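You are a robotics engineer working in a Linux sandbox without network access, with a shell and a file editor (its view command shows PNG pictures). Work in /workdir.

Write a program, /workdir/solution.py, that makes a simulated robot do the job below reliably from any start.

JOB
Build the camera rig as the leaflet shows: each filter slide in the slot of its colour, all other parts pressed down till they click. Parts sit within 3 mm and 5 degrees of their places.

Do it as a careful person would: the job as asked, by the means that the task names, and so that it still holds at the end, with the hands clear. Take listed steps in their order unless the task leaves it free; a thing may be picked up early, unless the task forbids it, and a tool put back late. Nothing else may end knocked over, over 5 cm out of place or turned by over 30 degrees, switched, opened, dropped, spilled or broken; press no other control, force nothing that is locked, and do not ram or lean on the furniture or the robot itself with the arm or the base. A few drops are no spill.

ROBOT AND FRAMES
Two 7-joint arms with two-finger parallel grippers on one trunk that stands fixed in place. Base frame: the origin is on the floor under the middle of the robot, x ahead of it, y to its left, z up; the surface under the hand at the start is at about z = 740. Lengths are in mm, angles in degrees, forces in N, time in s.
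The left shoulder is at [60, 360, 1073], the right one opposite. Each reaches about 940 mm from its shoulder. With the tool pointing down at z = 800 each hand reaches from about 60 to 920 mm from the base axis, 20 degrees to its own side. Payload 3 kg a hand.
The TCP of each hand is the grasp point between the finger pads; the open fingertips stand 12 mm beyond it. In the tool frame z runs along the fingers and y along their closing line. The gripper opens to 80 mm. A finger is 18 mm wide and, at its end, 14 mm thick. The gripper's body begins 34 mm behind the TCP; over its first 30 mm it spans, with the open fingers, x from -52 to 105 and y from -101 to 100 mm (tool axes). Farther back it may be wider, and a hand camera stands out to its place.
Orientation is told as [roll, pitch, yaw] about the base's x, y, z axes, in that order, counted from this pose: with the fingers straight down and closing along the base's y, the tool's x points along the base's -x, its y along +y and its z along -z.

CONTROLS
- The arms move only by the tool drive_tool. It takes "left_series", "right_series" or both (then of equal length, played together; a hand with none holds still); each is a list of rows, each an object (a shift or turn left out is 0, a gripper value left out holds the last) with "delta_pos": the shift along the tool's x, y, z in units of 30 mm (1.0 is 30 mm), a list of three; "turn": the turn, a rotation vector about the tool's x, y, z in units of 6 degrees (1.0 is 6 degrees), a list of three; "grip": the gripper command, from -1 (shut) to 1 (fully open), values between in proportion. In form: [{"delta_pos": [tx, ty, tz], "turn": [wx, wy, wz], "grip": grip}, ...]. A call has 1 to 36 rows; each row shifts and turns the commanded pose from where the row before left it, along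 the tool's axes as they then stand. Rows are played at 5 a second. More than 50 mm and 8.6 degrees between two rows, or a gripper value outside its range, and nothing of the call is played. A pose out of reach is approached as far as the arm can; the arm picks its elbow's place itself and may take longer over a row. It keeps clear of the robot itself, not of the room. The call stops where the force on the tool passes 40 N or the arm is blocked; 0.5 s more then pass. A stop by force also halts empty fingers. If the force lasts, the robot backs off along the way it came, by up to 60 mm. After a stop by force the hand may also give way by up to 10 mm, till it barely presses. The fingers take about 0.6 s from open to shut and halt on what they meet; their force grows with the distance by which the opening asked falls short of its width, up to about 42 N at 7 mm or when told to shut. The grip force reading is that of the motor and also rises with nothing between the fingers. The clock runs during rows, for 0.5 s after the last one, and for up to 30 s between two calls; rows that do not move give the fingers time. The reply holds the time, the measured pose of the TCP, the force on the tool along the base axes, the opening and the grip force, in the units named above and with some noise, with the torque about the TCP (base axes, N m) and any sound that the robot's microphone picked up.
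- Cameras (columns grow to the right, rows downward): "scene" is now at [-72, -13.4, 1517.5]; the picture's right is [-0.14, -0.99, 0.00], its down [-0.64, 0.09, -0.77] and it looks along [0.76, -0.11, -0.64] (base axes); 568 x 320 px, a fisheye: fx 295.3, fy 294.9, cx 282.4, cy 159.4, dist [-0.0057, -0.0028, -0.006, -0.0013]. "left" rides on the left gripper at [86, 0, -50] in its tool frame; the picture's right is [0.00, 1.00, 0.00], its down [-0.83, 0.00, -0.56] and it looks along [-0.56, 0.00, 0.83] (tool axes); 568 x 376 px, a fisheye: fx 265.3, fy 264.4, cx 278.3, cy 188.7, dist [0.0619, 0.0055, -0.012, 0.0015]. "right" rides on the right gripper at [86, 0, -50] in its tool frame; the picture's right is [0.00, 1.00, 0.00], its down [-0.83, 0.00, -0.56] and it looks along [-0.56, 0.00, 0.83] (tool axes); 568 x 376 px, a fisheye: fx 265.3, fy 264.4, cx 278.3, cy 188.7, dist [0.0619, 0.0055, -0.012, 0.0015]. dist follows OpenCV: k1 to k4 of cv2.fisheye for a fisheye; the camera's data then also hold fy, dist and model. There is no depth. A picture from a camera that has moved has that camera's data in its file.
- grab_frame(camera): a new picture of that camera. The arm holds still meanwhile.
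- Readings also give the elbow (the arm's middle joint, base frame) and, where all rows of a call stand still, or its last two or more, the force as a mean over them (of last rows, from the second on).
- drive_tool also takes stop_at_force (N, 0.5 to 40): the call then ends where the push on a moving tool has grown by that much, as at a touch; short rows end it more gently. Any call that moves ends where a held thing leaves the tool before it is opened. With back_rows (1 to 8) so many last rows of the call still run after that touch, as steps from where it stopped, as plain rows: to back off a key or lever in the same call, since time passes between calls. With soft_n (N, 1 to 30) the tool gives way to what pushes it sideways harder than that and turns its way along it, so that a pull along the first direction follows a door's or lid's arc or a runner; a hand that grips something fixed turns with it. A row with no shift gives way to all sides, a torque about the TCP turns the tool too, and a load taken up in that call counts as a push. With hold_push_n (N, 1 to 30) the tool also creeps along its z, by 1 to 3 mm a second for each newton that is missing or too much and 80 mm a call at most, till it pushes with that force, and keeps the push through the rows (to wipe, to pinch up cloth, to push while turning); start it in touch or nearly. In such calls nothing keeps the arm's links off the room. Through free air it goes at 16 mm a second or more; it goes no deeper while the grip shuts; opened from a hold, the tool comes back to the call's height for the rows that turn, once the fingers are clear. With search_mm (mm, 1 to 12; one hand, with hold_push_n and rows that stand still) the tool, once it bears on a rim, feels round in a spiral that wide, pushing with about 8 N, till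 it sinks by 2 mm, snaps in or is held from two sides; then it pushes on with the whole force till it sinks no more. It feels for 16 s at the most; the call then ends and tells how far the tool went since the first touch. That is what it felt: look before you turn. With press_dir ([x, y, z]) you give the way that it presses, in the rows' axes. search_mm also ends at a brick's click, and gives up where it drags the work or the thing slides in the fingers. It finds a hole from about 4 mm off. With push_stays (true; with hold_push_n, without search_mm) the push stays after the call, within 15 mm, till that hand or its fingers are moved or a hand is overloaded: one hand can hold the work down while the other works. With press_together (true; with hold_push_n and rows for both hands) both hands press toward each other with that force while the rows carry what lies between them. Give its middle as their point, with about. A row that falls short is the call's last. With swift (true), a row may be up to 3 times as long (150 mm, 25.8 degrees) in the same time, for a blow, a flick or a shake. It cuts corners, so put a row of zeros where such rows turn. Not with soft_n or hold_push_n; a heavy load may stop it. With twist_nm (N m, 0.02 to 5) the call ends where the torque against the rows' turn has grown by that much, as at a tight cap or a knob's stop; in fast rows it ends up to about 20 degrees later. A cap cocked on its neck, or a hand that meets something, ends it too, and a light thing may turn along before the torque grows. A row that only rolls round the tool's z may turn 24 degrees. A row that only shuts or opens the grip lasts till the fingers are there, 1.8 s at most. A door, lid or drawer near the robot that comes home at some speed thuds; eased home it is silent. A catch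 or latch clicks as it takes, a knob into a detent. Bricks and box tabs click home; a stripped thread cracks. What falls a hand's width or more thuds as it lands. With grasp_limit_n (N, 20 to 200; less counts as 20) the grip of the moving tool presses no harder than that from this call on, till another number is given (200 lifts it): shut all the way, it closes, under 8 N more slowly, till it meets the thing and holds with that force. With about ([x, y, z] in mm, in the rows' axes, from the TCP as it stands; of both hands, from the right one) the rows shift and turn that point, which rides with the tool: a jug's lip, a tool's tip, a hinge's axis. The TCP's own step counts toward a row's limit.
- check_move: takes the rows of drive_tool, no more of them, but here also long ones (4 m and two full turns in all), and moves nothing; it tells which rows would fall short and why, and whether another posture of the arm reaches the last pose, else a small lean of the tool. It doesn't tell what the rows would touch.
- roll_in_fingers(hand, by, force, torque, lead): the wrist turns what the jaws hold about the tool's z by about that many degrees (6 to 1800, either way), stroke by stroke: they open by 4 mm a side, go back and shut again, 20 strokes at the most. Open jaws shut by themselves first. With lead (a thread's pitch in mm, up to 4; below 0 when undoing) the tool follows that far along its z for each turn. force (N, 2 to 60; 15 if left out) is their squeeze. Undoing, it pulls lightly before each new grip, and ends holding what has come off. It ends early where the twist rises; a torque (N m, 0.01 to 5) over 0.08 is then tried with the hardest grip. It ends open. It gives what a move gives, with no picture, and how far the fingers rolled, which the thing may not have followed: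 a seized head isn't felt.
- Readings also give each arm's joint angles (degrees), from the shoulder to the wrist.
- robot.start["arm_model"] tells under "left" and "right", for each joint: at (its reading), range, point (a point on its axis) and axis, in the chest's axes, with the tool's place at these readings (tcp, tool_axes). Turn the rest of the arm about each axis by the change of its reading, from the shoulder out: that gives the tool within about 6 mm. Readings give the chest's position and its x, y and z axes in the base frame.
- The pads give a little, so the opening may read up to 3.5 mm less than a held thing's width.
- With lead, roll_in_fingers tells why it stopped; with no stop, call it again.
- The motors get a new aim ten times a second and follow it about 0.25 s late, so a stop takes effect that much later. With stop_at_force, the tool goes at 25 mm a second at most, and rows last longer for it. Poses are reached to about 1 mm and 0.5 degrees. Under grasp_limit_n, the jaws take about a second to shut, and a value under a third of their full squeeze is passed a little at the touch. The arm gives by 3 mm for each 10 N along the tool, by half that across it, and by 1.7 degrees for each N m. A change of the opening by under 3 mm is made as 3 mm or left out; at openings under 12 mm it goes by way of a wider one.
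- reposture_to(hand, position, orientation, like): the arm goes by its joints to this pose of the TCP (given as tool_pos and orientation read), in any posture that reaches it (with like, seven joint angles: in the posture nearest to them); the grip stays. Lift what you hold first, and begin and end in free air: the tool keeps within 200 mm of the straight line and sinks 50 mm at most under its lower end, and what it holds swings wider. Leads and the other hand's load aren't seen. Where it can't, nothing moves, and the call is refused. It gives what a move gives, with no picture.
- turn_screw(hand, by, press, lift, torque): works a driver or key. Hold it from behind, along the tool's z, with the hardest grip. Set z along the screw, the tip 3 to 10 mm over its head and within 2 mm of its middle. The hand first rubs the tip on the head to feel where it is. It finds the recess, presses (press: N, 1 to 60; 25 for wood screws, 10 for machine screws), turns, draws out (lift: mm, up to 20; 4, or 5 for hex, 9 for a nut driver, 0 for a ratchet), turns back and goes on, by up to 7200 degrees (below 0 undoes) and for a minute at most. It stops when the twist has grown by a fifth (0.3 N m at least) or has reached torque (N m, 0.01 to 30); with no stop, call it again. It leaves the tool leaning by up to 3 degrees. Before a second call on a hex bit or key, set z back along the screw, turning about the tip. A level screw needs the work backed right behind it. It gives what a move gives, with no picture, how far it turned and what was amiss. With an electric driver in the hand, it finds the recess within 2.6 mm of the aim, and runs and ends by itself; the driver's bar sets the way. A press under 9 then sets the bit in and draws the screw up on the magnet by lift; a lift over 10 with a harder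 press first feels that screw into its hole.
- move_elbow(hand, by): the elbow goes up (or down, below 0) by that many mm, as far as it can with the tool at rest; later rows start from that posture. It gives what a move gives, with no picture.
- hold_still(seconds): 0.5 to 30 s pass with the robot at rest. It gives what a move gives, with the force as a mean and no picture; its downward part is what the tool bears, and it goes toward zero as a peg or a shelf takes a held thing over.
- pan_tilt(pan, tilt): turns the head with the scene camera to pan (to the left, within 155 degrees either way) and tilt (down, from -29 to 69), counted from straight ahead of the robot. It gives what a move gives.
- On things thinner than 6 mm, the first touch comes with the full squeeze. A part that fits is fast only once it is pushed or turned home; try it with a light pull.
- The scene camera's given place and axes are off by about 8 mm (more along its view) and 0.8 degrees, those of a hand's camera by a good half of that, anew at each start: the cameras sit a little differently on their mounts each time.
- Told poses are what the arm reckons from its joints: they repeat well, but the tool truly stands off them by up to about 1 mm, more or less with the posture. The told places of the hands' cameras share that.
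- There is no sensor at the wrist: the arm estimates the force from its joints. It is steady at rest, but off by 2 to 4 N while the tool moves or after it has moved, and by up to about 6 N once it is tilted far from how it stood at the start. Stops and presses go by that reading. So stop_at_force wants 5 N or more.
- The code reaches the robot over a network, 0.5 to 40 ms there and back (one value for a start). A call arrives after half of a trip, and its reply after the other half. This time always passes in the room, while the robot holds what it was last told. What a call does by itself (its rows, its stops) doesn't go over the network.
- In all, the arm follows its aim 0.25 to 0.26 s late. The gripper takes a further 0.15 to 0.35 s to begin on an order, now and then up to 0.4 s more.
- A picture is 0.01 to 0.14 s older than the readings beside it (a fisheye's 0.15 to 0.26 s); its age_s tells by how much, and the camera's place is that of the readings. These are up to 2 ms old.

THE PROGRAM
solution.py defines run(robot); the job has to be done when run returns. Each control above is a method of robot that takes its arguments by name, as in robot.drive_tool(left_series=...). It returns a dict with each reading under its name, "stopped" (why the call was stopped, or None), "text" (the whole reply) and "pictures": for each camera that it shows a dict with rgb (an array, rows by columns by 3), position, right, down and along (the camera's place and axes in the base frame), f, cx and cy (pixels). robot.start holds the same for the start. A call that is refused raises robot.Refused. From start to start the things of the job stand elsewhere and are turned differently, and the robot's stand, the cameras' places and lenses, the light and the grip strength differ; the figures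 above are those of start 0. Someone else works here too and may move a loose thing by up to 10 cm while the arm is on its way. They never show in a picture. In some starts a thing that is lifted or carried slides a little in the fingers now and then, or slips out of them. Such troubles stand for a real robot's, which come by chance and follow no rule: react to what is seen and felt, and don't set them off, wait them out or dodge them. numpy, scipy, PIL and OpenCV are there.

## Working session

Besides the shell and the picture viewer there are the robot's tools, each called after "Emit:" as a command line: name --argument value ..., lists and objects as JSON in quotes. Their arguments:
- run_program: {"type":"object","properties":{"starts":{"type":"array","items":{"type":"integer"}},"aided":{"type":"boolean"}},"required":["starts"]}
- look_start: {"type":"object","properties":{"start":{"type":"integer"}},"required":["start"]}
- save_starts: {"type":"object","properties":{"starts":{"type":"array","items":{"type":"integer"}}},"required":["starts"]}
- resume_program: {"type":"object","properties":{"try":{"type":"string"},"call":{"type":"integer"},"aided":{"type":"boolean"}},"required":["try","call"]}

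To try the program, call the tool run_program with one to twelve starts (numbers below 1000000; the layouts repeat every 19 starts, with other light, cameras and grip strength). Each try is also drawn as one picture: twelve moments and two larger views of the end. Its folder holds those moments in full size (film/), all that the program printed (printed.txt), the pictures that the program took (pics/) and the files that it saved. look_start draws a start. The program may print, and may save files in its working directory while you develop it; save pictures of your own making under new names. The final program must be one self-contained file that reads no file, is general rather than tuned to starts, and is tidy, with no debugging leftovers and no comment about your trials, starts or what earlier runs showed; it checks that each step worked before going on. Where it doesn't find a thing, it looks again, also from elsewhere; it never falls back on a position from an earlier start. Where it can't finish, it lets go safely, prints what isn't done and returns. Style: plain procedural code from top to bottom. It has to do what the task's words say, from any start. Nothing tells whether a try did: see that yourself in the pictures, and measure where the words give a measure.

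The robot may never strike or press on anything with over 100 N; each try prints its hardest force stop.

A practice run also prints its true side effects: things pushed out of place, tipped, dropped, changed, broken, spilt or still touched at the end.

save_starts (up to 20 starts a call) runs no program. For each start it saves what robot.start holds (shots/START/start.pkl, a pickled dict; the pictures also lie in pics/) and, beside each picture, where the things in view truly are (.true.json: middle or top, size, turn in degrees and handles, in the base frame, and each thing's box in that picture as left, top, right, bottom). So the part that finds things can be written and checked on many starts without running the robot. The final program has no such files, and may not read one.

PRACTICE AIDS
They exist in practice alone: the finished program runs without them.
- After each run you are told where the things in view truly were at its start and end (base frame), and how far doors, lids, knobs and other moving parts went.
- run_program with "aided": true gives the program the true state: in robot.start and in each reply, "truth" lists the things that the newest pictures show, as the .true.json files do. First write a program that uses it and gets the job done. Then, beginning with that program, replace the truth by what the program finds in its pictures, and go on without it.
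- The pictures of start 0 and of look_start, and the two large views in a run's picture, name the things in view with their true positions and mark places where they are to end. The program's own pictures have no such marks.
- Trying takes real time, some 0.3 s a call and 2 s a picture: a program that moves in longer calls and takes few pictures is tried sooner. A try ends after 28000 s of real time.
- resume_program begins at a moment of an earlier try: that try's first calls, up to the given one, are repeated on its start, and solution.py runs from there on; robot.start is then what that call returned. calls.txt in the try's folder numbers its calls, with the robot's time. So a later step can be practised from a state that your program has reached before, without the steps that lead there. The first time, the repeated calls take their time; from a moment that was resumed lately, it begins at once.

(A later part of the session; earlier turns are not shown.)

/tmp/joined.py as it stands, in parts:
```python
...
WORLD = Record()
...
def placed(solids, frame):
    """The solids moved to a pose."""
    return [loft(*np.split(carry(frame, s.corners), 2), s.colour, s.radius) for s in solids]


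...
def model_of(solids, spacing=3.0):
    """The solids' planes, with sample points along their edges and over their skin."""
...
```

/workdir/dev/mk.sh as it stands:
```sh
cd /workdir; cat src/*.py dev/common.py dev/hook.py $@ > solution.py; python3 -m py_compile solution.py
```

```bash
cd /workdir && cat dev/exp4.py; grep -n "r\.next\|r\.setting" dev/hook.py; grep -n ">>\|LOST\|trying" runs/018_start34/log.txt | sed -n 1,60p; wc -l runs/018_start34/calls.txt runs/018_start38/calls.txt; grep -n ">>\|LOST\|trying" runs/018_start38/log.txt | sed -n 25,70p
```

```text
def run(robot):
    prepare(robot); h='left'
    WORLD.state=robot.hold_still(seconds=0.5)
    _note(robot.start); print(list(TRUTH))
    for t in WORLD.things: t.frame=true_frame(t,TRUTH) if NAMES[t.name] in TRUTH else None
    WORLD.leaflet.model=model_of(easel_solids(),8)
    p=WORLD.parts[5]
    top=carry(p.frame,np.array([20,16.8,33.]))
    ahead=turn(Z*bearing_of(h,top))
    tool=pose(top,ahead@turn(-Y*36)@turn(Z*180)@DOWNWARD)@inverse(pose([-9,0,12]))
    way=stance(h,[raised(tool,40),tool],obstacles(p)); print(way.cost,way.joints,tool[:3,3])
    travel(h,way.joints[0]); set_grip(h,0)
    drive(h,raised(tool,9),pace=8,pause=1); print(tool_of(h)[:3,3])
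    touch_down(h,14)
    for i in range(8):
        f=shift(h,-ahead@X*6); print(tool_of(h)[:3,3],f)
        _note(robot.grab_frame(camera=h)); print(TRUTH['carrying handle'])
68:    print('   route',part.name,len(picks),*(['cost %.1f'%r.cost,d(r.pick),'->',d(r.next),'tilt %.0f'%np.degrees(np.arccos(-r.next.grasp.tool[2,2].clip(-1,1)))] if r else ['NONE'])); return r
11:   #59 t78 >> locate monitor
13:   #70 t125 >> fetch monitor
14:   #70 t125 >> pick_up monitor
21:   #82 t140 >> put_down monitor
31:   #96 t165 >> locate monitor
33:   #105 t177 >> locate camera
39:   #115 t191 >> pick_up camera
44:the camera is not where it was; trying again
45:   #122 t202 >> locate camera
49:   #141 t228 >> pick_up camera
57:   #152 t244 >> hand_over camera
67:   #171 t268 >> set_in camera
92:   #202 t301 >> locate battery
95:   #210 t315 >> pick_up battery
103:   #221 t329 >> hand_over battery
113:   #243 t359 >> set_in battery
141:   #277 t398 >> locate matte box
144:   #287 t414 >> pick_up matte box
152:   #298 t433 >> hand_over matte box
162:   #317 t459 >> set_in matte box
189:   #351 t507 >> locate blue slide
192:   #364 t528 >> pick_up blue slide
198:   #374 t541 LOST in drive_tool [array([ 429.7,  468.4, 1121. ]), array([ 624.7, -458.5,  865.5])] []
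199:the blue slide has left the fingers; trying again
200:   #374 t541 >> locate blue slide
204:   #386 t558 >> pick_up blue slide
212:   #397 t572 >> set_in blue slide
250:   #440 t621 >> locate orange slide
254:   #455 t646 >> pick_up orange slide
262:   #467 t661 >> set_in orange slide
263:   #468 t663 LOST in reposture_to [array([ 430.4,  467.4, 1120.8]), array([ 743.3, -551. ,  919.8])] []
264:the orange slide has left the fingers; trying again
265:   #468 t663 >> locate orange slide
271:   #490 t695 >> fetch orange slide
272:   #490 t695 >> draw_near orange slide
280:   #502 t721 >> locate orange slide
285:   #514 t737 >> fetch orange slide
286:   #514 t737 >> draw_near orange slide
295:   #527 t760 >> locate orange slide
300:   #538 t775 >> fetch orange slide
301:   #538 t775 >> draw_near orange slide
309:   #550 t796 >> locate orange slide
314:   #561 t811 >> fetch orange slide
315:   #561 t811 >> draw_near orange slide
324:   #573 t834 >> locate orange slide
329:   #584 t848 >> fetch orange slide
330:   #584 t848 >> draw_near orange slide
338:   #597 t872 >> locate orange slide
343:   #605 t882 >> fetch orange slide
344:no hand gets at the orange slide; trying again
345:   #605 t882 >> locate orange slide
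348:   #615 t898 >> fetch orange slide
349:no hand gets at the orange slide; trying again
350:   #615 t898 >> locate orange slide
353:   #624 t912 >> fetch orange slide
354:no hand gets at the orange slide; trying again
355:   #624 t912 >> locate orange slide
358:   #633 t927 >> fetch orange slide
359:no hand gets at the orange slide; trying again
360:   #633 t927 >> locate orange slide
 1090 runs/018_start34/calls.txt
 1068 runs/018_start38/calls.txt
 2158 total
227:   #405 t592 >> pick_up orange slide
233:   #414 t604 LOST in drive_tool [array([ 429.9,  468.3, 1121.1]), array([ 613.7, -492.3,  865.3])] []
234:the orange slide has left the fingers; trying again
235:   #414 t604 >> locate orange slide
239:   #426 t620 >> pick_up orange slide
247:   #437 t634 >> set_in orange slide
533:the orange slide did not go home; trying again
535:   #730 t985 >> set_in orange slide
572:   #772 t1033 >> locate handle
576:   #786 t1056 >> pick_up handle
584:   #799 t1072 >> hand_over handle
585:   #801 t1077 LOST in reposture_to [array([ 429.4,  467.6, 1121.4]), array([698.8,  58.2, 997.9])] ['heard: thud']
586:the handle has left the fingers; trying again
587:   #801 t1077 >> locate handle
593:   #821 t1108 >> fetch handle
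594:   #821 t1108 >> draw_near handle
601:   #839 t1137 >> locate handle
604:   #851 t1153 >> fetch handle
605:no hand gets at the handle; trying again
606:   #851 t1153 >> locate handle
609:   #859 t1166 >> fetch handle
610:no hand gets at the handle; trying again
611:   #859 t1166 >> locate handle
614:   #867 t1178 >> fetch handle
615:no hand gets at the handle; trying again
616:   #867 t1178 >> locate handle
619:   #875 t1190 >> fetch handle
620:no hand gets at the handle; trying again
621:   #875 t1190 >> locate handle
624:   #883 t1202 >> fetch handle
625:no hand gets at the handle; trying again
626:   #883 t1202 >> locate handle
629:   #892 t1216 >> fetch handle
630:no hand gets at the handle; trying again
631:   #892 t1216 >> locate handle
634:   #902 t1229 >> fetch handle
635:no hand gets at the handle; trying again
636:   #902 t1229 >> locate handle
639:   #910 t1241 >> fetch handle
640:no hand gets at the handle; trying again
641:   #910 t1241 >> locate handle
644:   #919 t1255 >> fetch handle
645:no hand gets at the handle; trying again
646:   #919 t1255 >> locate handle
649:   #928 t1269 >> fetch handle
650:no hand gets at the handle; trying again
```

```bash
cd /workdir && cat > dev/res1.py <<'E'


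_prepare=prepare
def prepare(robot):
    _prepare(robot)
    WORLD.state=robot.hold_still(seconds=0.5)
    for q in WORLD.parts[:4 if WORLD.state['clock']<900 else 5]:
        WORLD.stand.model = model_of(WORLD.stand.model.solids + placed(q.model.solids, q.seat), 4); q.built=True
    WORLD.stand.sure=0.85
E
sh dev/mk.sh dev/res1.py; sed -n 486,492p runs/018_start34/calls.txt | cut -c1-150; sed -n 849,853p runs/018_start38/calls.txt | cut -c1-150
```

```text
486 690.4 s reposture_to
487 692.0 s reposture_to
488 693.7 s reposture_to
489 694.8 s drive_tool
490 694.8 s grab_frame
491 700.6 s reposture_to
492 702.6 s reposture_to
849 1153.3 s drive_tool
850 1153.3 s grab_frame
851 1157.8 s reposture_to
852 1159.7 s reposture_to
853 1160.8 s drive_tool
```

Emit:
resume_program --try "018_start34" --call 490 --aided true

```text
start 34: the program ran to its end; ended at 1883 s after 790 calls; force stops 0; side effects: none; picture: runs/019_start34/film.png
truly, at the start (base frame, mm): camera table stand middle [521.0, -174.0, 764.0], turned 40.0 degrees; orange filter slide middle [639.0, -505.0, 794.0], turned -73.0 degrees; blue filter slide middle [625.0, -459.0, 794.0], turned -73.0 degrees; box camera middle [555.0, 146.0, 768.0], turned -11.0 degrees; block battery middle [699.0, 258.0, 758.0], turned 37.0 degrees; matte box middle [736.0, -306.0, 767.0], turned 1.0 degrees; carrying handle middle [738.0, 102.0, 756.0], turned -73.0 degrees; field monitor middle [734.0, -94.0, 751.0], turned 141.0 degrees; slotted holder middle [632.0, -482.0, 750.0], turned -73.0 degrees
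truly, at the end (base frame, mm): camera table stand middle [521.0, -174.0, 764.0], turned 40.0 degrees; orange filter slide middle [600.0, -109.0, 836.0], turned -140.0 degrees; blue filter slide middle [614.0, -97.0, 836.0], turned 40.0 degrees; box camera middle [532.0, -165.0, 821.0], turned 40.0 degrees; block battery middle [442.0, -240.0, 810.0], turned -140.0 degrees; matte box middle [613.0, -97.0, 820.0], turned 40.0 degrees; carrying handle middle [505.0, -187.0, 879.0], turned 40.0 degrees; field monitor middle [527.0, -169.0, 934.0], turned 40.0 degrees; slotted holder middle [584.0, -493.0, 750.0], turned -54.0 degrees
off orange slide [1.5 1.4] [104.4  -0.5  48.4   1. ]
off handle [1.1 0.8] [-16.1  -0.8 113.9   1. ]
off monitor [1.2 0.7] [  7.8  -0.1 159.2   1. ]
The rig is built.
clock 1883.0 calls 789 cpu 200.722867071
```

```bash
cd /workdir && grep -n "MOVED\|>>\|LOST\|trying\|route" runs/019_start34/log.txt | cut -c1-220 | head -60; grep -n "MOVED" runs/018_start34/log.txt | cut -c1-200 | head -30
```

```text
7:   #181 t948 >> locate orange slide
9:   #189 t959 >> fetch orange slide
10:   #189 t959 >> draw_near orange slide
19:   #202 t984 >> locate orange slide
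21:   #209 MOVED orange filter slide [876.0, -528.0, 743.0] 26.0 90 -> [741.0, -494.0, 743.0] 43.0 90
22:   #209 MOVED slotted holder [632.0, -482.0, 750.0] -73.0 0 -> [627.0, -483.0, 750.0] -74.0 0
24:   #214 t999 >> locate orange slide
26:   #223 t1013 >> fetch orange slide
27:   #223 t1013 >> draw_near orange slide
35:   #235 t1038 >> locate orange slide
37:   #240 MOVED orange filter slide [741.0, -494.0, 743.0] 43.0 90 -> [645.0, -393.0, 743.0] 32.0 90
38:   #240 MOVED slotted holder [627.0, -483.0, 750.0] -74.0 0 -> [589.0, -490.0, 750.0] -58.0 0
40:   #244 t1050 >> locate orange slide
42:   #252 t1064 >> fetch orange slide
43:   #252 t1064 >> draw_near orange slide
51:   #264 t1087 >> locate orange slide
53:   #270 MOVED orange filter slide [645.0, -393.0, 743.0] 32.0 90 -> [586.0, -355.0, 743.0] 46.0 90
54:   #270 MOVED slotted holder [589.0, -490.0, 750.0] -58.0 0 -> [584.0, -492.0, 750.0] -54.0 0
56:   #275 t1102 >> locate orange slide
58:   #285 t1122 >> fetch orange slide
59:   #285 t1122 >> draw_near orange slide
67:   #296 t1145 >> locate orange slide
69:   #303 MOVED orange filter slide [586.0, -355.0, 743.0] 46.0 90 -> [606.0, -322.0, 743.0] 46.0 90
71:   #307 t1158 >> locate orange slide
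73:   #317 t1177 >> fetch orange slide
74:   #317 t1177 >> draw_near orange slide
81:   #327 t1199 >> locate orange slide
83:   #333 MOVED orange filter slide [606.0, -322.0, 743.0] 46.0 90 -> [587.0, -356.0, 743.0] 46.0 90
85:   #338 t1213 >> locate orange slide
87:   route orange slide 0 NONE
88:   #348 t1232 >> fetch orange slide
89:   #348 t1232 >> draw_near orange slide
97:   #359 t1255 >> locate orange slide
99:   #366 MOVED orange filter slide [587.0, -356.0, 743.0] 46.0 90 -> [597.0, -320.0, 743.0] 46.0 90
101:   route orange slide 0 NONE
102:   #371 t1271 >> fetch orange slide
103:   #371 t1271 >> draw_near orange slide
110:   #382 t1295 >> locate orange slide
112:   #388 MOVED orange filter slide [597.0, -320.0, 743.0] 46.0 90 -> [598.0, -360.0, 743.0] 47.0 90
114:   route orange slide 0 NONE
115:   #392 t1309 >> fetch orange slide
116:   #392 t1309 >> draw_near orange slide
124:   #404 t1332 >> locate orange slide
126:   #410 MOVED orange filter slide [598.0, -360.0, 743.0] 47.0 90 -> [560.0, -360.0, 743.0] 47.0 90
130:   route orange slide 0 NONE
131:   #415 t1347 >> fetch orange slide
132:   #415 t1347 >> draw_near orange slide
140:   #425 t1369 >> locate orange slide
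142:   #430 MOVED orange filter slide [560.0, -360.0, 743.0] 47.0 90 -> [586.0, -335.0, 743.0] 47.0 90
144:   route orange slide 0 NONE
145:   #435 t1382 >> fetch orange slide
146:   #435 t1382 >> draw_near orange slide
154:   #446 t1406 >> locate orange slide
156:   #452 MOVED orange filter slide [586.0, -335.0, 743.0] 47.0 90 -> [606.0, -368.0, 743.0] 48.0 90
158:   route orange slide 0 NONE
159:   #456 t1419 >> fetch orange slide
160:   #456 t1419 >> draw_near orange slide
168:   #468 t1442 >> locate orange slide
171:   #474 MOVED orange filter slide [606.0, -368.0, 743.0] 48.0 90 -> [572.0, -348.0, 743.0] 48.0 90
173:   route orange slide 0 NONE
42:   #121 MOVED box camera [555.0, 146.0, 768.0] -11.0 90 -> [509.0, 205.0, 768.0] -6.0 90
282:   #509 MOVED orange filter slide [876.0, -528.0, 743.0] 26.0 90 -> [790.0, -574.0, 743.0] 31.0 90
297:   #534 MOVED orange filter slide [790.0, -574.0, 743.0] 31.0 90 -> [751.0, -576.0, 743.0] 31.0 90
311:   #557 MOVED orange filter slide [751.0, -576.0, 743.0] 31.0 90 -> [712.0, -577.0, 743.0] 31.0 90
326:   #580 MOVED orange filter slide [712.0, -577.0, 743.0] 31.0 90 -> [673.0, -578.0, 743.0] 31.0 90
340:   #601 MOVED orange filter slide [673.0, -578.0, 743.0] 31.0 90 -> [633.0, -579.0, 743.0] 31.0 90
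413:   #705 MOVED orange filter slide [399.0, 160.0, 743.0] -150.0 90 -> [353.0, 282.0, 743.0] -150.0 90
432:   #743 MOVED orange filter slide [353.0, 282.0, 743.0] -150.0 90 -> [341.0, 154.0, 743.0] -150.0 90
450:   #777 MOVED orange filter slide [341.0, 154.0, 743.0] -150.0 90 -> [335.0, 115.0, 743.0] -150.0 90
466:   #802 MOVED orange filter slide [335.0, 115.0, 743.0] -150.0 90 -> [358.0, 241.0, 743.0] -150.0 90
480:   #827 MOVED orange filter slide [358.0, 241.0, 743.0] -150.0 90 -> [343.0, 113.0, 743.0] -150.0 90
495:   #852 MOVED orange filter slide [343.0, 113.0, 743.0] -150.0 90 -> [367.0, 240.0, 743.0] -150.0 90
510:   #877 MOVED orange filter slide [367.0, 240.0, 743.0] -150.0 90 -> [349.0, 112.0, 743.0] -150.0 90
525:   #899 MOVED orange filter slide [349.0, 112.0, 743.0] -150.0 90 -> [370.0, 240.0, 743.0] -151.0 90
540:   #924 MOVED orange filter slide [370.0, 240.0, 743.0] -151.0 90 -> [352.0, 112.0, 743.0] -151.0 90
555:   #949 MOVED orange filter slide [352.0, 112.0, 743.0] -151.0 90 -> [371.0, 240.0, 743.0] -151.0 90
570:   #976 MOVED orange filter slide [371.0, 240.0, 743.0] -151.0 90 -> [352.0, 112.0, 743.0] -151.0 90
585:   #1000 MOVED orange filter slide [352.0, 112.0, 743.0] -151.0 90 -> [372.0, 239.0, 743.0] -151.0 90
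599:   #1023 MOVED orange filter slide [372.0, 239.0, 743.0] -151.0 90 -> [354.0, 111.0, 743.0] -151.0 90
614:   #1048 MOVED orange filter slide [354.0, 111.0, 743.0] -151.0 90 -> [337.0, 207.0, 743.0] -152.0 90
629:   #1076 MOVED orange filter slide [337.0, 207.0, 743.0] -152.0 90 -> [353.0, 139.0, 743.0] -152.0 90
```

Emit:
resume_program --try "018_start38" --call 850 --aided true

```text
start 38: the program ran to its end; ended at 2158 s after 708 calls; force stops 0; side effects: none; picture: runs/020_start38/film.png
truly, at the start (base frame, mm): camera table stand middle [554.0, 2.0, 764.0], turned 3.0 degrees; orange filter slide middle [615.0, -493.0, 794.0], turned -83.0 degrees; blue filter slide middle [610.0, -445.0, 794.0], turned -83.0 degrees; box camera middle [470.0, 250.0, 768.0], turned 168.0 degrees; block battery middle [689.0, 312.0, 758.0], turned -146.0 degrees; matte box middle [828.0, -399.0, 767.0], turned 79.0 degrees; carrying handle middle [781.0, -116.0, 756.0], turned 106.0 degrees; field monitor middle [679.0, -268.0, 751.0], turned 161.0 degrees; slotted holder middle [613.0, -469.0, 750.0], turned -83.0 degrees
truly, at the end (base frame, mm): camera table stand middle [554.0, 2.0, 764.0], turned 3.0 degrees; orange filter slide middle [599.0, -408.0, 755.0], turned -83.0 degrees; blue filter slide middle [749.0, 68.0, 750.0], turned 168.0 degrees; box camera middle [569.0, 3.0, 821.0], turned 2.0 degrees; block battery middle [453.0, -2.0, 810.0], turned -177.0 degrees; matte box middle [746.0, -383.0, 767.0], turned 166.0 degrees; carrying handle middle [534.0, 2.0, 879.0], turned 2.0 degrees; field monitor middle [562.0, 3.0, 934.0], turned 3.0 degrees; slotted holder middle [612.0, -469.0, 750.0], turned -83.0 degrees
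truly, parts that move: light switch rocker turns from -7 (shut) to 7 (open) degrees: 7 at the start, 7 to 7 on the way, 7 at the end
the handle has left the fingers; trying again
the stand is not where it was; trying again
the stand is not where it was; trying again
the stand is not where it was; trying again
the handle cannot be made out in the fingers; trying again
off handle [1. 1.] [-16.    0.5 114.7   1. ]
the stand is not where it was; trying again
the stand is not where it was; trying again
the stand is not where it was; trying again
off monitor [1.3 0.8] [  7.5   0.7 159.1   1. ]
The rig is built.
clock 2158.3 calls 707 cpu 147.96096422
```

```bash
cd /workdir; grep -n "MOVED\|>>\|LOST\|trying\|route\|find " runs/020_start38/log.txt | cut -c1-200 | head -70; ls runs/020_start38 runs/018_start38 | head -40; tail -5 runs/018_start38/printed.txt
```

```text
1:   #32 find stand True 0.92/0.80/0.70 24 places [549.3   7.2 815. ] err [-4.9  4.4  3. ] tilt 0
2:   #32 find leaflet True 1.20 18 places [888.9 -61.2 782.5] err [-73.1 -22.2 -90.5] tilt 0
4:   #58 find monitor True 1.55/1.52/1.32 11 places [ 679.3 -268.6  750.7] err [ 0.3 -0.6 -0.3] tilt 94
5:   #58 find handle True 1.48/0.85 10 places [774.6 -49.5 755. ] err [ 0.6 -0.5 -1. ] tilt 90
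6:   #181 t1396 >> locate handle
7:   #189 find handle True 1.30/1.30/0.91 1 places [773.9 -49.1 756.4] err [-0.1 -0.1  0.4] tilt 90
8:   route handle 1 cost 20.9 right [16.  8. 24.] o71 c5.1 -> left [-44.  -2.  35.] o39 c8.9 tilt 90
9:   #189 t1409 >> pick_up handle
15:   #201 t1428 LOST in drive_tool [array([ 429.9,  467.9, 1120. ]), array([766.2, -31.7, 790.4])] []
16:the handle has left the fingers; trying again
17:   #201 t1428 >> locate handle
19:   #211 find handle True 1.44/1.43/0.96 1 places [773.4 -45.  755.5] err [ 0.4  0.  -0.5] tilt 90
20:   route handle 0 NONE
21:   #211 t1439 >> fetch handle
22:   #211 t1439 >> draw_near handle
29:   #223 t1466 >> locate handle
31:   #231 MOVED carrying handle [773.0, -45.0, 756.0] 119.0 90 -> [750.0, -142.0, 756.0] 119.0 90
32:   #236 find handle True 1.44/1.44/0.98 1 places [ 750.6 -141.9  755.5] err [ 0.6  0.1 -0.5] tilt 90
33:   route handle 12 cost 9.9 right [16.  8. 24.] o71 c1.9 -> left [-18.   0.  37.] o44 c1.6 tilt 30
34:   #236 t1484 >> pick_up handle
41:   route handle 1 cost 7.8 right [16.  7. 25.] o71 c0.0 -> left [-18.   0.  37.] o44 c1.6 tilt 30
42:   #247 t1498 >> hand_over handle
51:   route handle 1 cost 1.8 left [-18.   0.  37.] o44 c0.0 -> left [-18.   0.  37.] o44 c1.8 tilt 30
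52:   #270 t1533 >> set_in handle
54:the stand is not where it was; trying again
55:   #282 t1547 >> locate stand
56:   #295 find stand True 0.97/0.97/0.80 1 places [553.9   2.3 812.6] err [-0.   0.5  0.6] tilt 0
57:   route handle 1 cost 1.6 left [-18.   0.  37.] o44 c0.0 -> left [-18.   0.  37.] o44 c1.6 tilt 30
58:   #295 t1565 >> set_in handle
60:the stand is not where it was; trying again
61:   #307 t1584 >> locate stand
64:   #320 find stand True 0.98/0.98/0.85 1 places [554.    1.9 812.4] err [0.  0.1 0.4] tilt 0
65:   route handle 1 cost 1.6 left [-18.   0.  37.] o44 c0.0 -> left [-18.   0.  37.] o44 c1.6 tilt 30
66:   #320 t1604 >> set_in handle
68:the stand is not where it was; trying again
69:   #331 t1622 >> locate stand
71:   #344 find stand True 1.00/1.00/0.82 1 places [554.    2.2 811.9] err [-0.   0.2 -0.1] tilt 0
72:   #344 t1641 >> put_down handle
73:   route handle 74 cost 3.4 left [-12.   0.  37.] o44 c2.2 -> left [-12.   0.  37.] o44 c1.2 tilt 15
81:   #357 t1667 >> locate handle
84:   #367 find handle False 1.25/1.24/0.94 1 places  
85:   #367 find handle False 1.25/1.24/0.98 3 places  
86:   #398 find handle False 1.23/1.23/1.02 9 places  
89:   #417 find handle True 1.24/1.23/1.01 1 places [520.4 278.4 781.1] err [0.4 0.4 1.1] tilt 61
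90:   route handle 74 cost 3.0 left [-12.   0.  37.] o44 c2.2 -> left [-12.   0.  37.] o44 c0.9 tilt 15
91:   #417 t1746 >> pick_up handle
98:   route handle 1 cost 1.1 left [-12.  -0.  37.] o44 c0.0 -> left [-12.  -0.  37.] o44 c1.1 tilt 15
99:   #430 t1762 >> set_in handle
103:the handle cannot be made out in the fingers; trying again
104:   #442 t1778 >> put_down handle
105:   route handle 80 cost 1.5 left [-12.   0.  37.] o44 c0.8 -> left [-12.   0.  37.] o44 c0.7 tilt 0
128:   #472 t1820 >> locate handle
130:   #482 find handle True 1.29/1.29/0.97 1 places [559.6 200.2 764.8] err [-0.4 -0.8  0.8] tilt 0
131:   route handle 80 cost 1.5 left [-12.   0.  37.] o44 c0.7 -> left [-12.   0.  37.] o44 c0.7 tilt 0
132:   #482 t1833 >> pick_up handle
139:   route handle 1 cost 0.8 left [-15.   1.  38.] o44 c0.0 -> left [-15.   1.  38.] o44 c0.8 tilt 5
140:   #493 t1847 >> set_in handle
164:   #523 t1884 >> locate monitor
165:   #536 find monitor True 1.71/1.71/1.35 1 places [ 679.5 -268.4  750.1] err [ 0.5 -0.4 -0.9] tilt 94
166:   route monitor 18 cost 11.9 right [34. 10. 42.] o69 c4.7 -> left [-10.   0.  58.] o38 c1.2 tilt 15
167:   #536 t1905 >> pick_up monitor
174:   route monitor 1 cost 7.5 right [34.  9. 43.] o69 c0.0 -> left [-10.   0.  58.] o38 c1.2 tilt 15
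175:   #547 t1921 >> hand_over monitor
184:   route monitor 1 cost 1.5 left [-11.   0.  58.] o38 c0.0 -> left [-11.   0.  58.] o38 c1.5 tilt 15
185:   #568 t1951 >> set_in monitor
188:the stand is not where it was; trying again
189:   #581 t1969 >> locate stand
191:   #592 find stand True 1.03/1.03/0.75 1 places [554.2   2.3 821.4] err [0.1 0.3 0.4] tilt 0
192:   route monitor 1 cost 1.2 left [-11.   0.  58.] o38 c0.0 -> left [-11.   0.  58.] o38 c1.2 tilt 15
193:   #592 t1985 >> set_in monitor
runs/018_start38:
calls.txt
film
film.png
log.txt
pics
printed.txt
sheet0.jpg
sheet1.jpg
sheet2.jpg
sheet3.jpg
sheet4.jpg
sheet5.jpg
sheet6.jpg
sheet7.jpg
solution.py

runs/020_start38:
calls.txt
film
film.png
log.txt
pics
printed.txt
sheet0.jpg
sheet1.jpg
sheet2.jpg
sheet3.jpg
sheet4.jpg
solution.py
no hand gets at the handle; trying again
no hand gets at the handle; trying again
no hand gets at the handle; trying again
Not built in: handle, monitor
clock 1489.2 calls 1069 cpu 247.302070951
```

View /workdir/runs/020_start38/film.png

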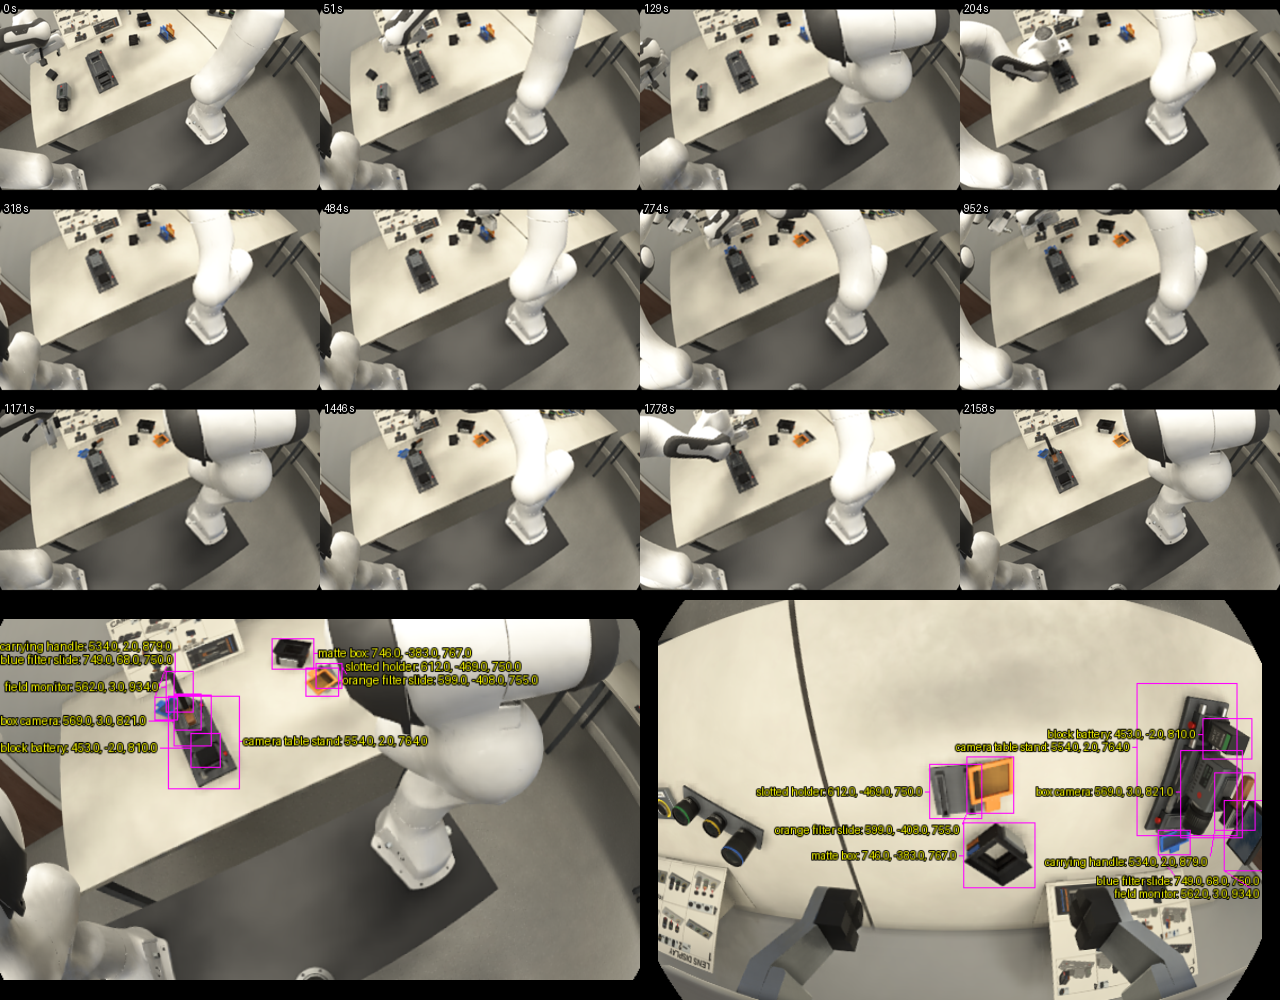

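```bash
cd /workdir && grep -n "MOVED\|>>\|LOST\|trying\|route\|find " runs/019_start34/log.txt | cut -c1-220 | sed -n '1,14p;40,140p'
```

```text
1:   #32 find stand True 1.11 24 places [ 522.9 -166.8  808.5] err [ 2.3  6.6 -3.5] tilt 0
2:   #32 find leaflet True 1.43 24 places [ 845.2 -192.1  792.6] err [-73.8 -29.1 -80.4] tilt 0
4:   #59 find orange slide True 1.49/1.21/1.09 6 places [ 877.1 -527.9  742.6] err [ 1.1  0.1 -0.4] tilt 90
5:   #59 find monitor True 1.66/1.65/1.31 19 places [440.    2.5 751.5] err [-0.   1.5  0.5] tilt 94
6:   #59 find handle True 1.42/0.98/0.83 17 places [737.3 102.3 756.7] err [-0.7  0.3  0.7] tilt 90
7:   #181 t948 >> locate orange slide
8:   #189 find orange slide True 1.61/1.61/1.32 1 places [ 876.8 -527.8  743.1] err [0.8 0.2 0.1] tilt 90
9:   #189 t959 >> fetch orange slide
10:   #189 t959 >> draw_near orange slide
19:   #202 t984 >> locate orange slide
21:   #209 MOVED orange filter slide [876.0, -528.0, 743.0] 26.0 90 -> [741.0, -494.0, 743.0] 43.0 90
22:   #209 MOVED slotted holder [632.0, -482.0, 750.0] -73.0 0 -> [627.0, -483.0, 750.0] -74.0 0
23:   #214 find orange slide True 1.55/1.55/1.28 1 places [ 741.9 -493.   743.1] err [0.9 1.  0.1] tilt 90
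24:   #214 t999 >> locate orange slide
74:   #317 t1177 >> draw_near orange slide
81:   #327 t1199 >> locate orange slide
83:   #333 MOVED orange filter slide [606.0, -322.0, 743.0] 46.0 90 -> [587.0, -356.0, 743.0] 46.0 90
84:   #338 find orange slide True 1.61/1.61/1.32 1 places [ 587.4 -355.   743.6] err [0.4 1.  0.6] tilt 90
85:   #338 t1213 >> locate orange slide
86:   #348 find orange slide True 1.62/1.62/1.33 1 places [ 587.6 -355.2  743.2] err [0.6 0.8 0.2] tilt 90
87:   route orange slide 0 NONE
88:   #348 t1232 >> fetch orange slide
89:   #348 t1232 >> draw_near orange slide
97:   #359 t1255 >> locate orange slide
99:   #366 MOVED orange filter slide [587.0, -356.0, 743.0] 46.0 90 -> [597.0, -320.0, 743.0] 46.0 90
100:   #371 find orange slide True 1.60/1.60/1.32 1 places [ 597.6 -319.6  743. ] err [0.6 0.4 0. ] tilt 90
101:   route orange slide 0 NONE
102:   #371 t1271 >> fetch orange slide
103:   #371 t1271 >> draw_near orange slide
110:   #382 t1295 >> locate orange slide
112:   #388 MOVED orange filter slide [597.0, -320.0, 743.0] 46.0 90 -> [598.0, -360.0, 743.0] 47.0 90
113:   #392 find orange slide True 1.58/1.58/1.30 1 places [ 598.2 -359.3  743.3] err [0.2 0.7 0.3] tilt 90
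114:   route orange slide 0 NONE
115:   #392 t1309 >> fetch orange slide
116:   #392 t1309 >> draw_near orange slide
124:   #404 t1332 >> locate orange slide
126:   #410 MOVED orange filter slide [598.0, -360.0, 743.0] 47.0 90 -> [560.0, -360.0, 743.0] 47.0 90
129:   #415 find orange slide True 1.62/1.62/1.33 1 places [ 559.8 -359.3  743.5] err [-0.2  0.7  0.5] tilt 90
130:   route orange slide 0 NONE
131:   #415 t1347 >> fetch orange slide
132:   #415 t1347 >> draw_near orange slide
140:   #425 t1369 >> locate orange slide
142:   #430 MOVED orange filter slide [560.0, -360.0, 743.0] 47.0 90 -> [586.0, -335.0, 743.0] 47.0 90
143:   #435 find orange slide True 1.62/1.61/1.33 1 places [ 585.9 -334.2  743.6] err [-0.1  0.8  0.6] tilt 90
144:   route orange slide 0 NONE
145:   #435 t1382 >> fetch orange slide
146:   #435 t1382 >> draw_near orange slide
154:   #446 t1406 >> locate orange slide
156:   #452 MOVED orange filter slide [586.0, -335.0, 743.0] 47.0 90 -> [606.0, -368.0, 743.0] 48.0 90
157:   #456 find orange slide True 1.60/1.60/1.31 1 places [ 606.  -367.9  743.3] err [0.  0.1 0.3] tilt 90
158:   route orange slide 0 NONE
159:   #456 t1419 >> fetch orange slide
160:   #456 t1419 >> draw_near orange slide
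168:   #468 t1442 >> locate orange slide
171:   #474 MOVED orange filter slide [606.0, -368.0, 743.0] 48.0 90 -> [572.0, -348.0, 743.0] 48.0 90
172:   #479 find orange slide True 1.64/1.64/1.35 1 places [ 572.2 -347.8  743.4] err [0.2 0.2 0.4] tilt 90
173:   route orange slide 0 NONE
174:   #479 t1457 >> fetch orange slide
175:   #479 t1457 >> draw_near orange slide
183:   #489 t1479 >> locate orange slide
185:   #495 MOVED orange filter slide [572.0, -348.0, 743.0] 48.0 90 -> [606.0, -368.0, 743.0] 48.0 90
186:   #499 find orange slide True 1.58/1.58/1.29 1 places [ 606.5 -367.3  743.6] err [0.5 0.7 0.6] tilt 90
187:   route orange slide 1 cost 20.8 right [10. -0. 88.] o38 c6.2 -> left [  0. -36.  12.] o28 c9.1 tilt 120
188:   #499 t1492 >> pick_up orange slide
196:   route orange slide 1 cost 14.6 right [12. -0. 91.] o38 c0.0 -> left [ 0. 36. 12.] o28 c9.1 tilt 120
197:   #510 t1508 >> hand_over orange slide
206:   route orange slide 1 cost 7.7 left [ 0. 36. 12.] o28 c0.0 -> right [ 0.  0. 94.] o49 c2.4 tilt 0
207:   #534 t1547 >> hand_over orange slide
216:   route orange slide 1 cost 3.0 right [-0. -0. 93.] o49 c0.0 -> right [-0. -0. 93.] o49 c3.0 tilt 0
217:   #558 t1582 >> set_in orange slide
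257:   #604 t1638 >> locate handle
258:   #613 find handle True 1.43/1.42/0.83 1 places [737.2 102.4 756.8] err [-0.8  0.4  0.8] tilt 90
259:   route handle 18 cost 12.0 left [16.  8. 24.] o71 c2.0 -> right [-18.   0.  37.] o44 c3.9 tilt 30
260:   #613 t1654 >> pick_up handle
267:   route handle 1 cost 10.0 left [16.  8. 24.] o71 c0.0 -> right [-18.   0.  37.] o44 c3.9 tilt 30
268:   #625 t1670 >> hand_over handle
277:   route handle 1 cost 3.5 right [-17.   0.  37.] o44 c0.0 -> right [-17.   0.  37.] o44 c3.5 tilt 31
278:   #644 t1695 >> set_in handle
336:   #707 t1768 >> locate monitor
337:   #718 find monitor True 1.48/1.48/1.28 1 places [440.    1.7 751.6] err [0.  0.7 0.6] tilt 94
338:   route monitor 47 cost 11.1 left [-34.   7.  42.] o69 c4.1 -> right [10.  0. 58.] o38 c1.0 tilt 15
339:   #718 t1786 >> pick_up monitor
346:   route monitor 1 cost 7.5 left [-34.   7.  42.] o69 c0.0 -> right [10.  0. 58.] o38 c1.5 tilt 30
347:   #729 t1800 >> hand_over monitor
356:   route monitor 1 cost 1.6 right [10. -0. 58.] o38 c0.0 -> right [10. -0. 58.] o38 c1.6 tilt 30
357:   #750 t1831 >> set_in monitor
```

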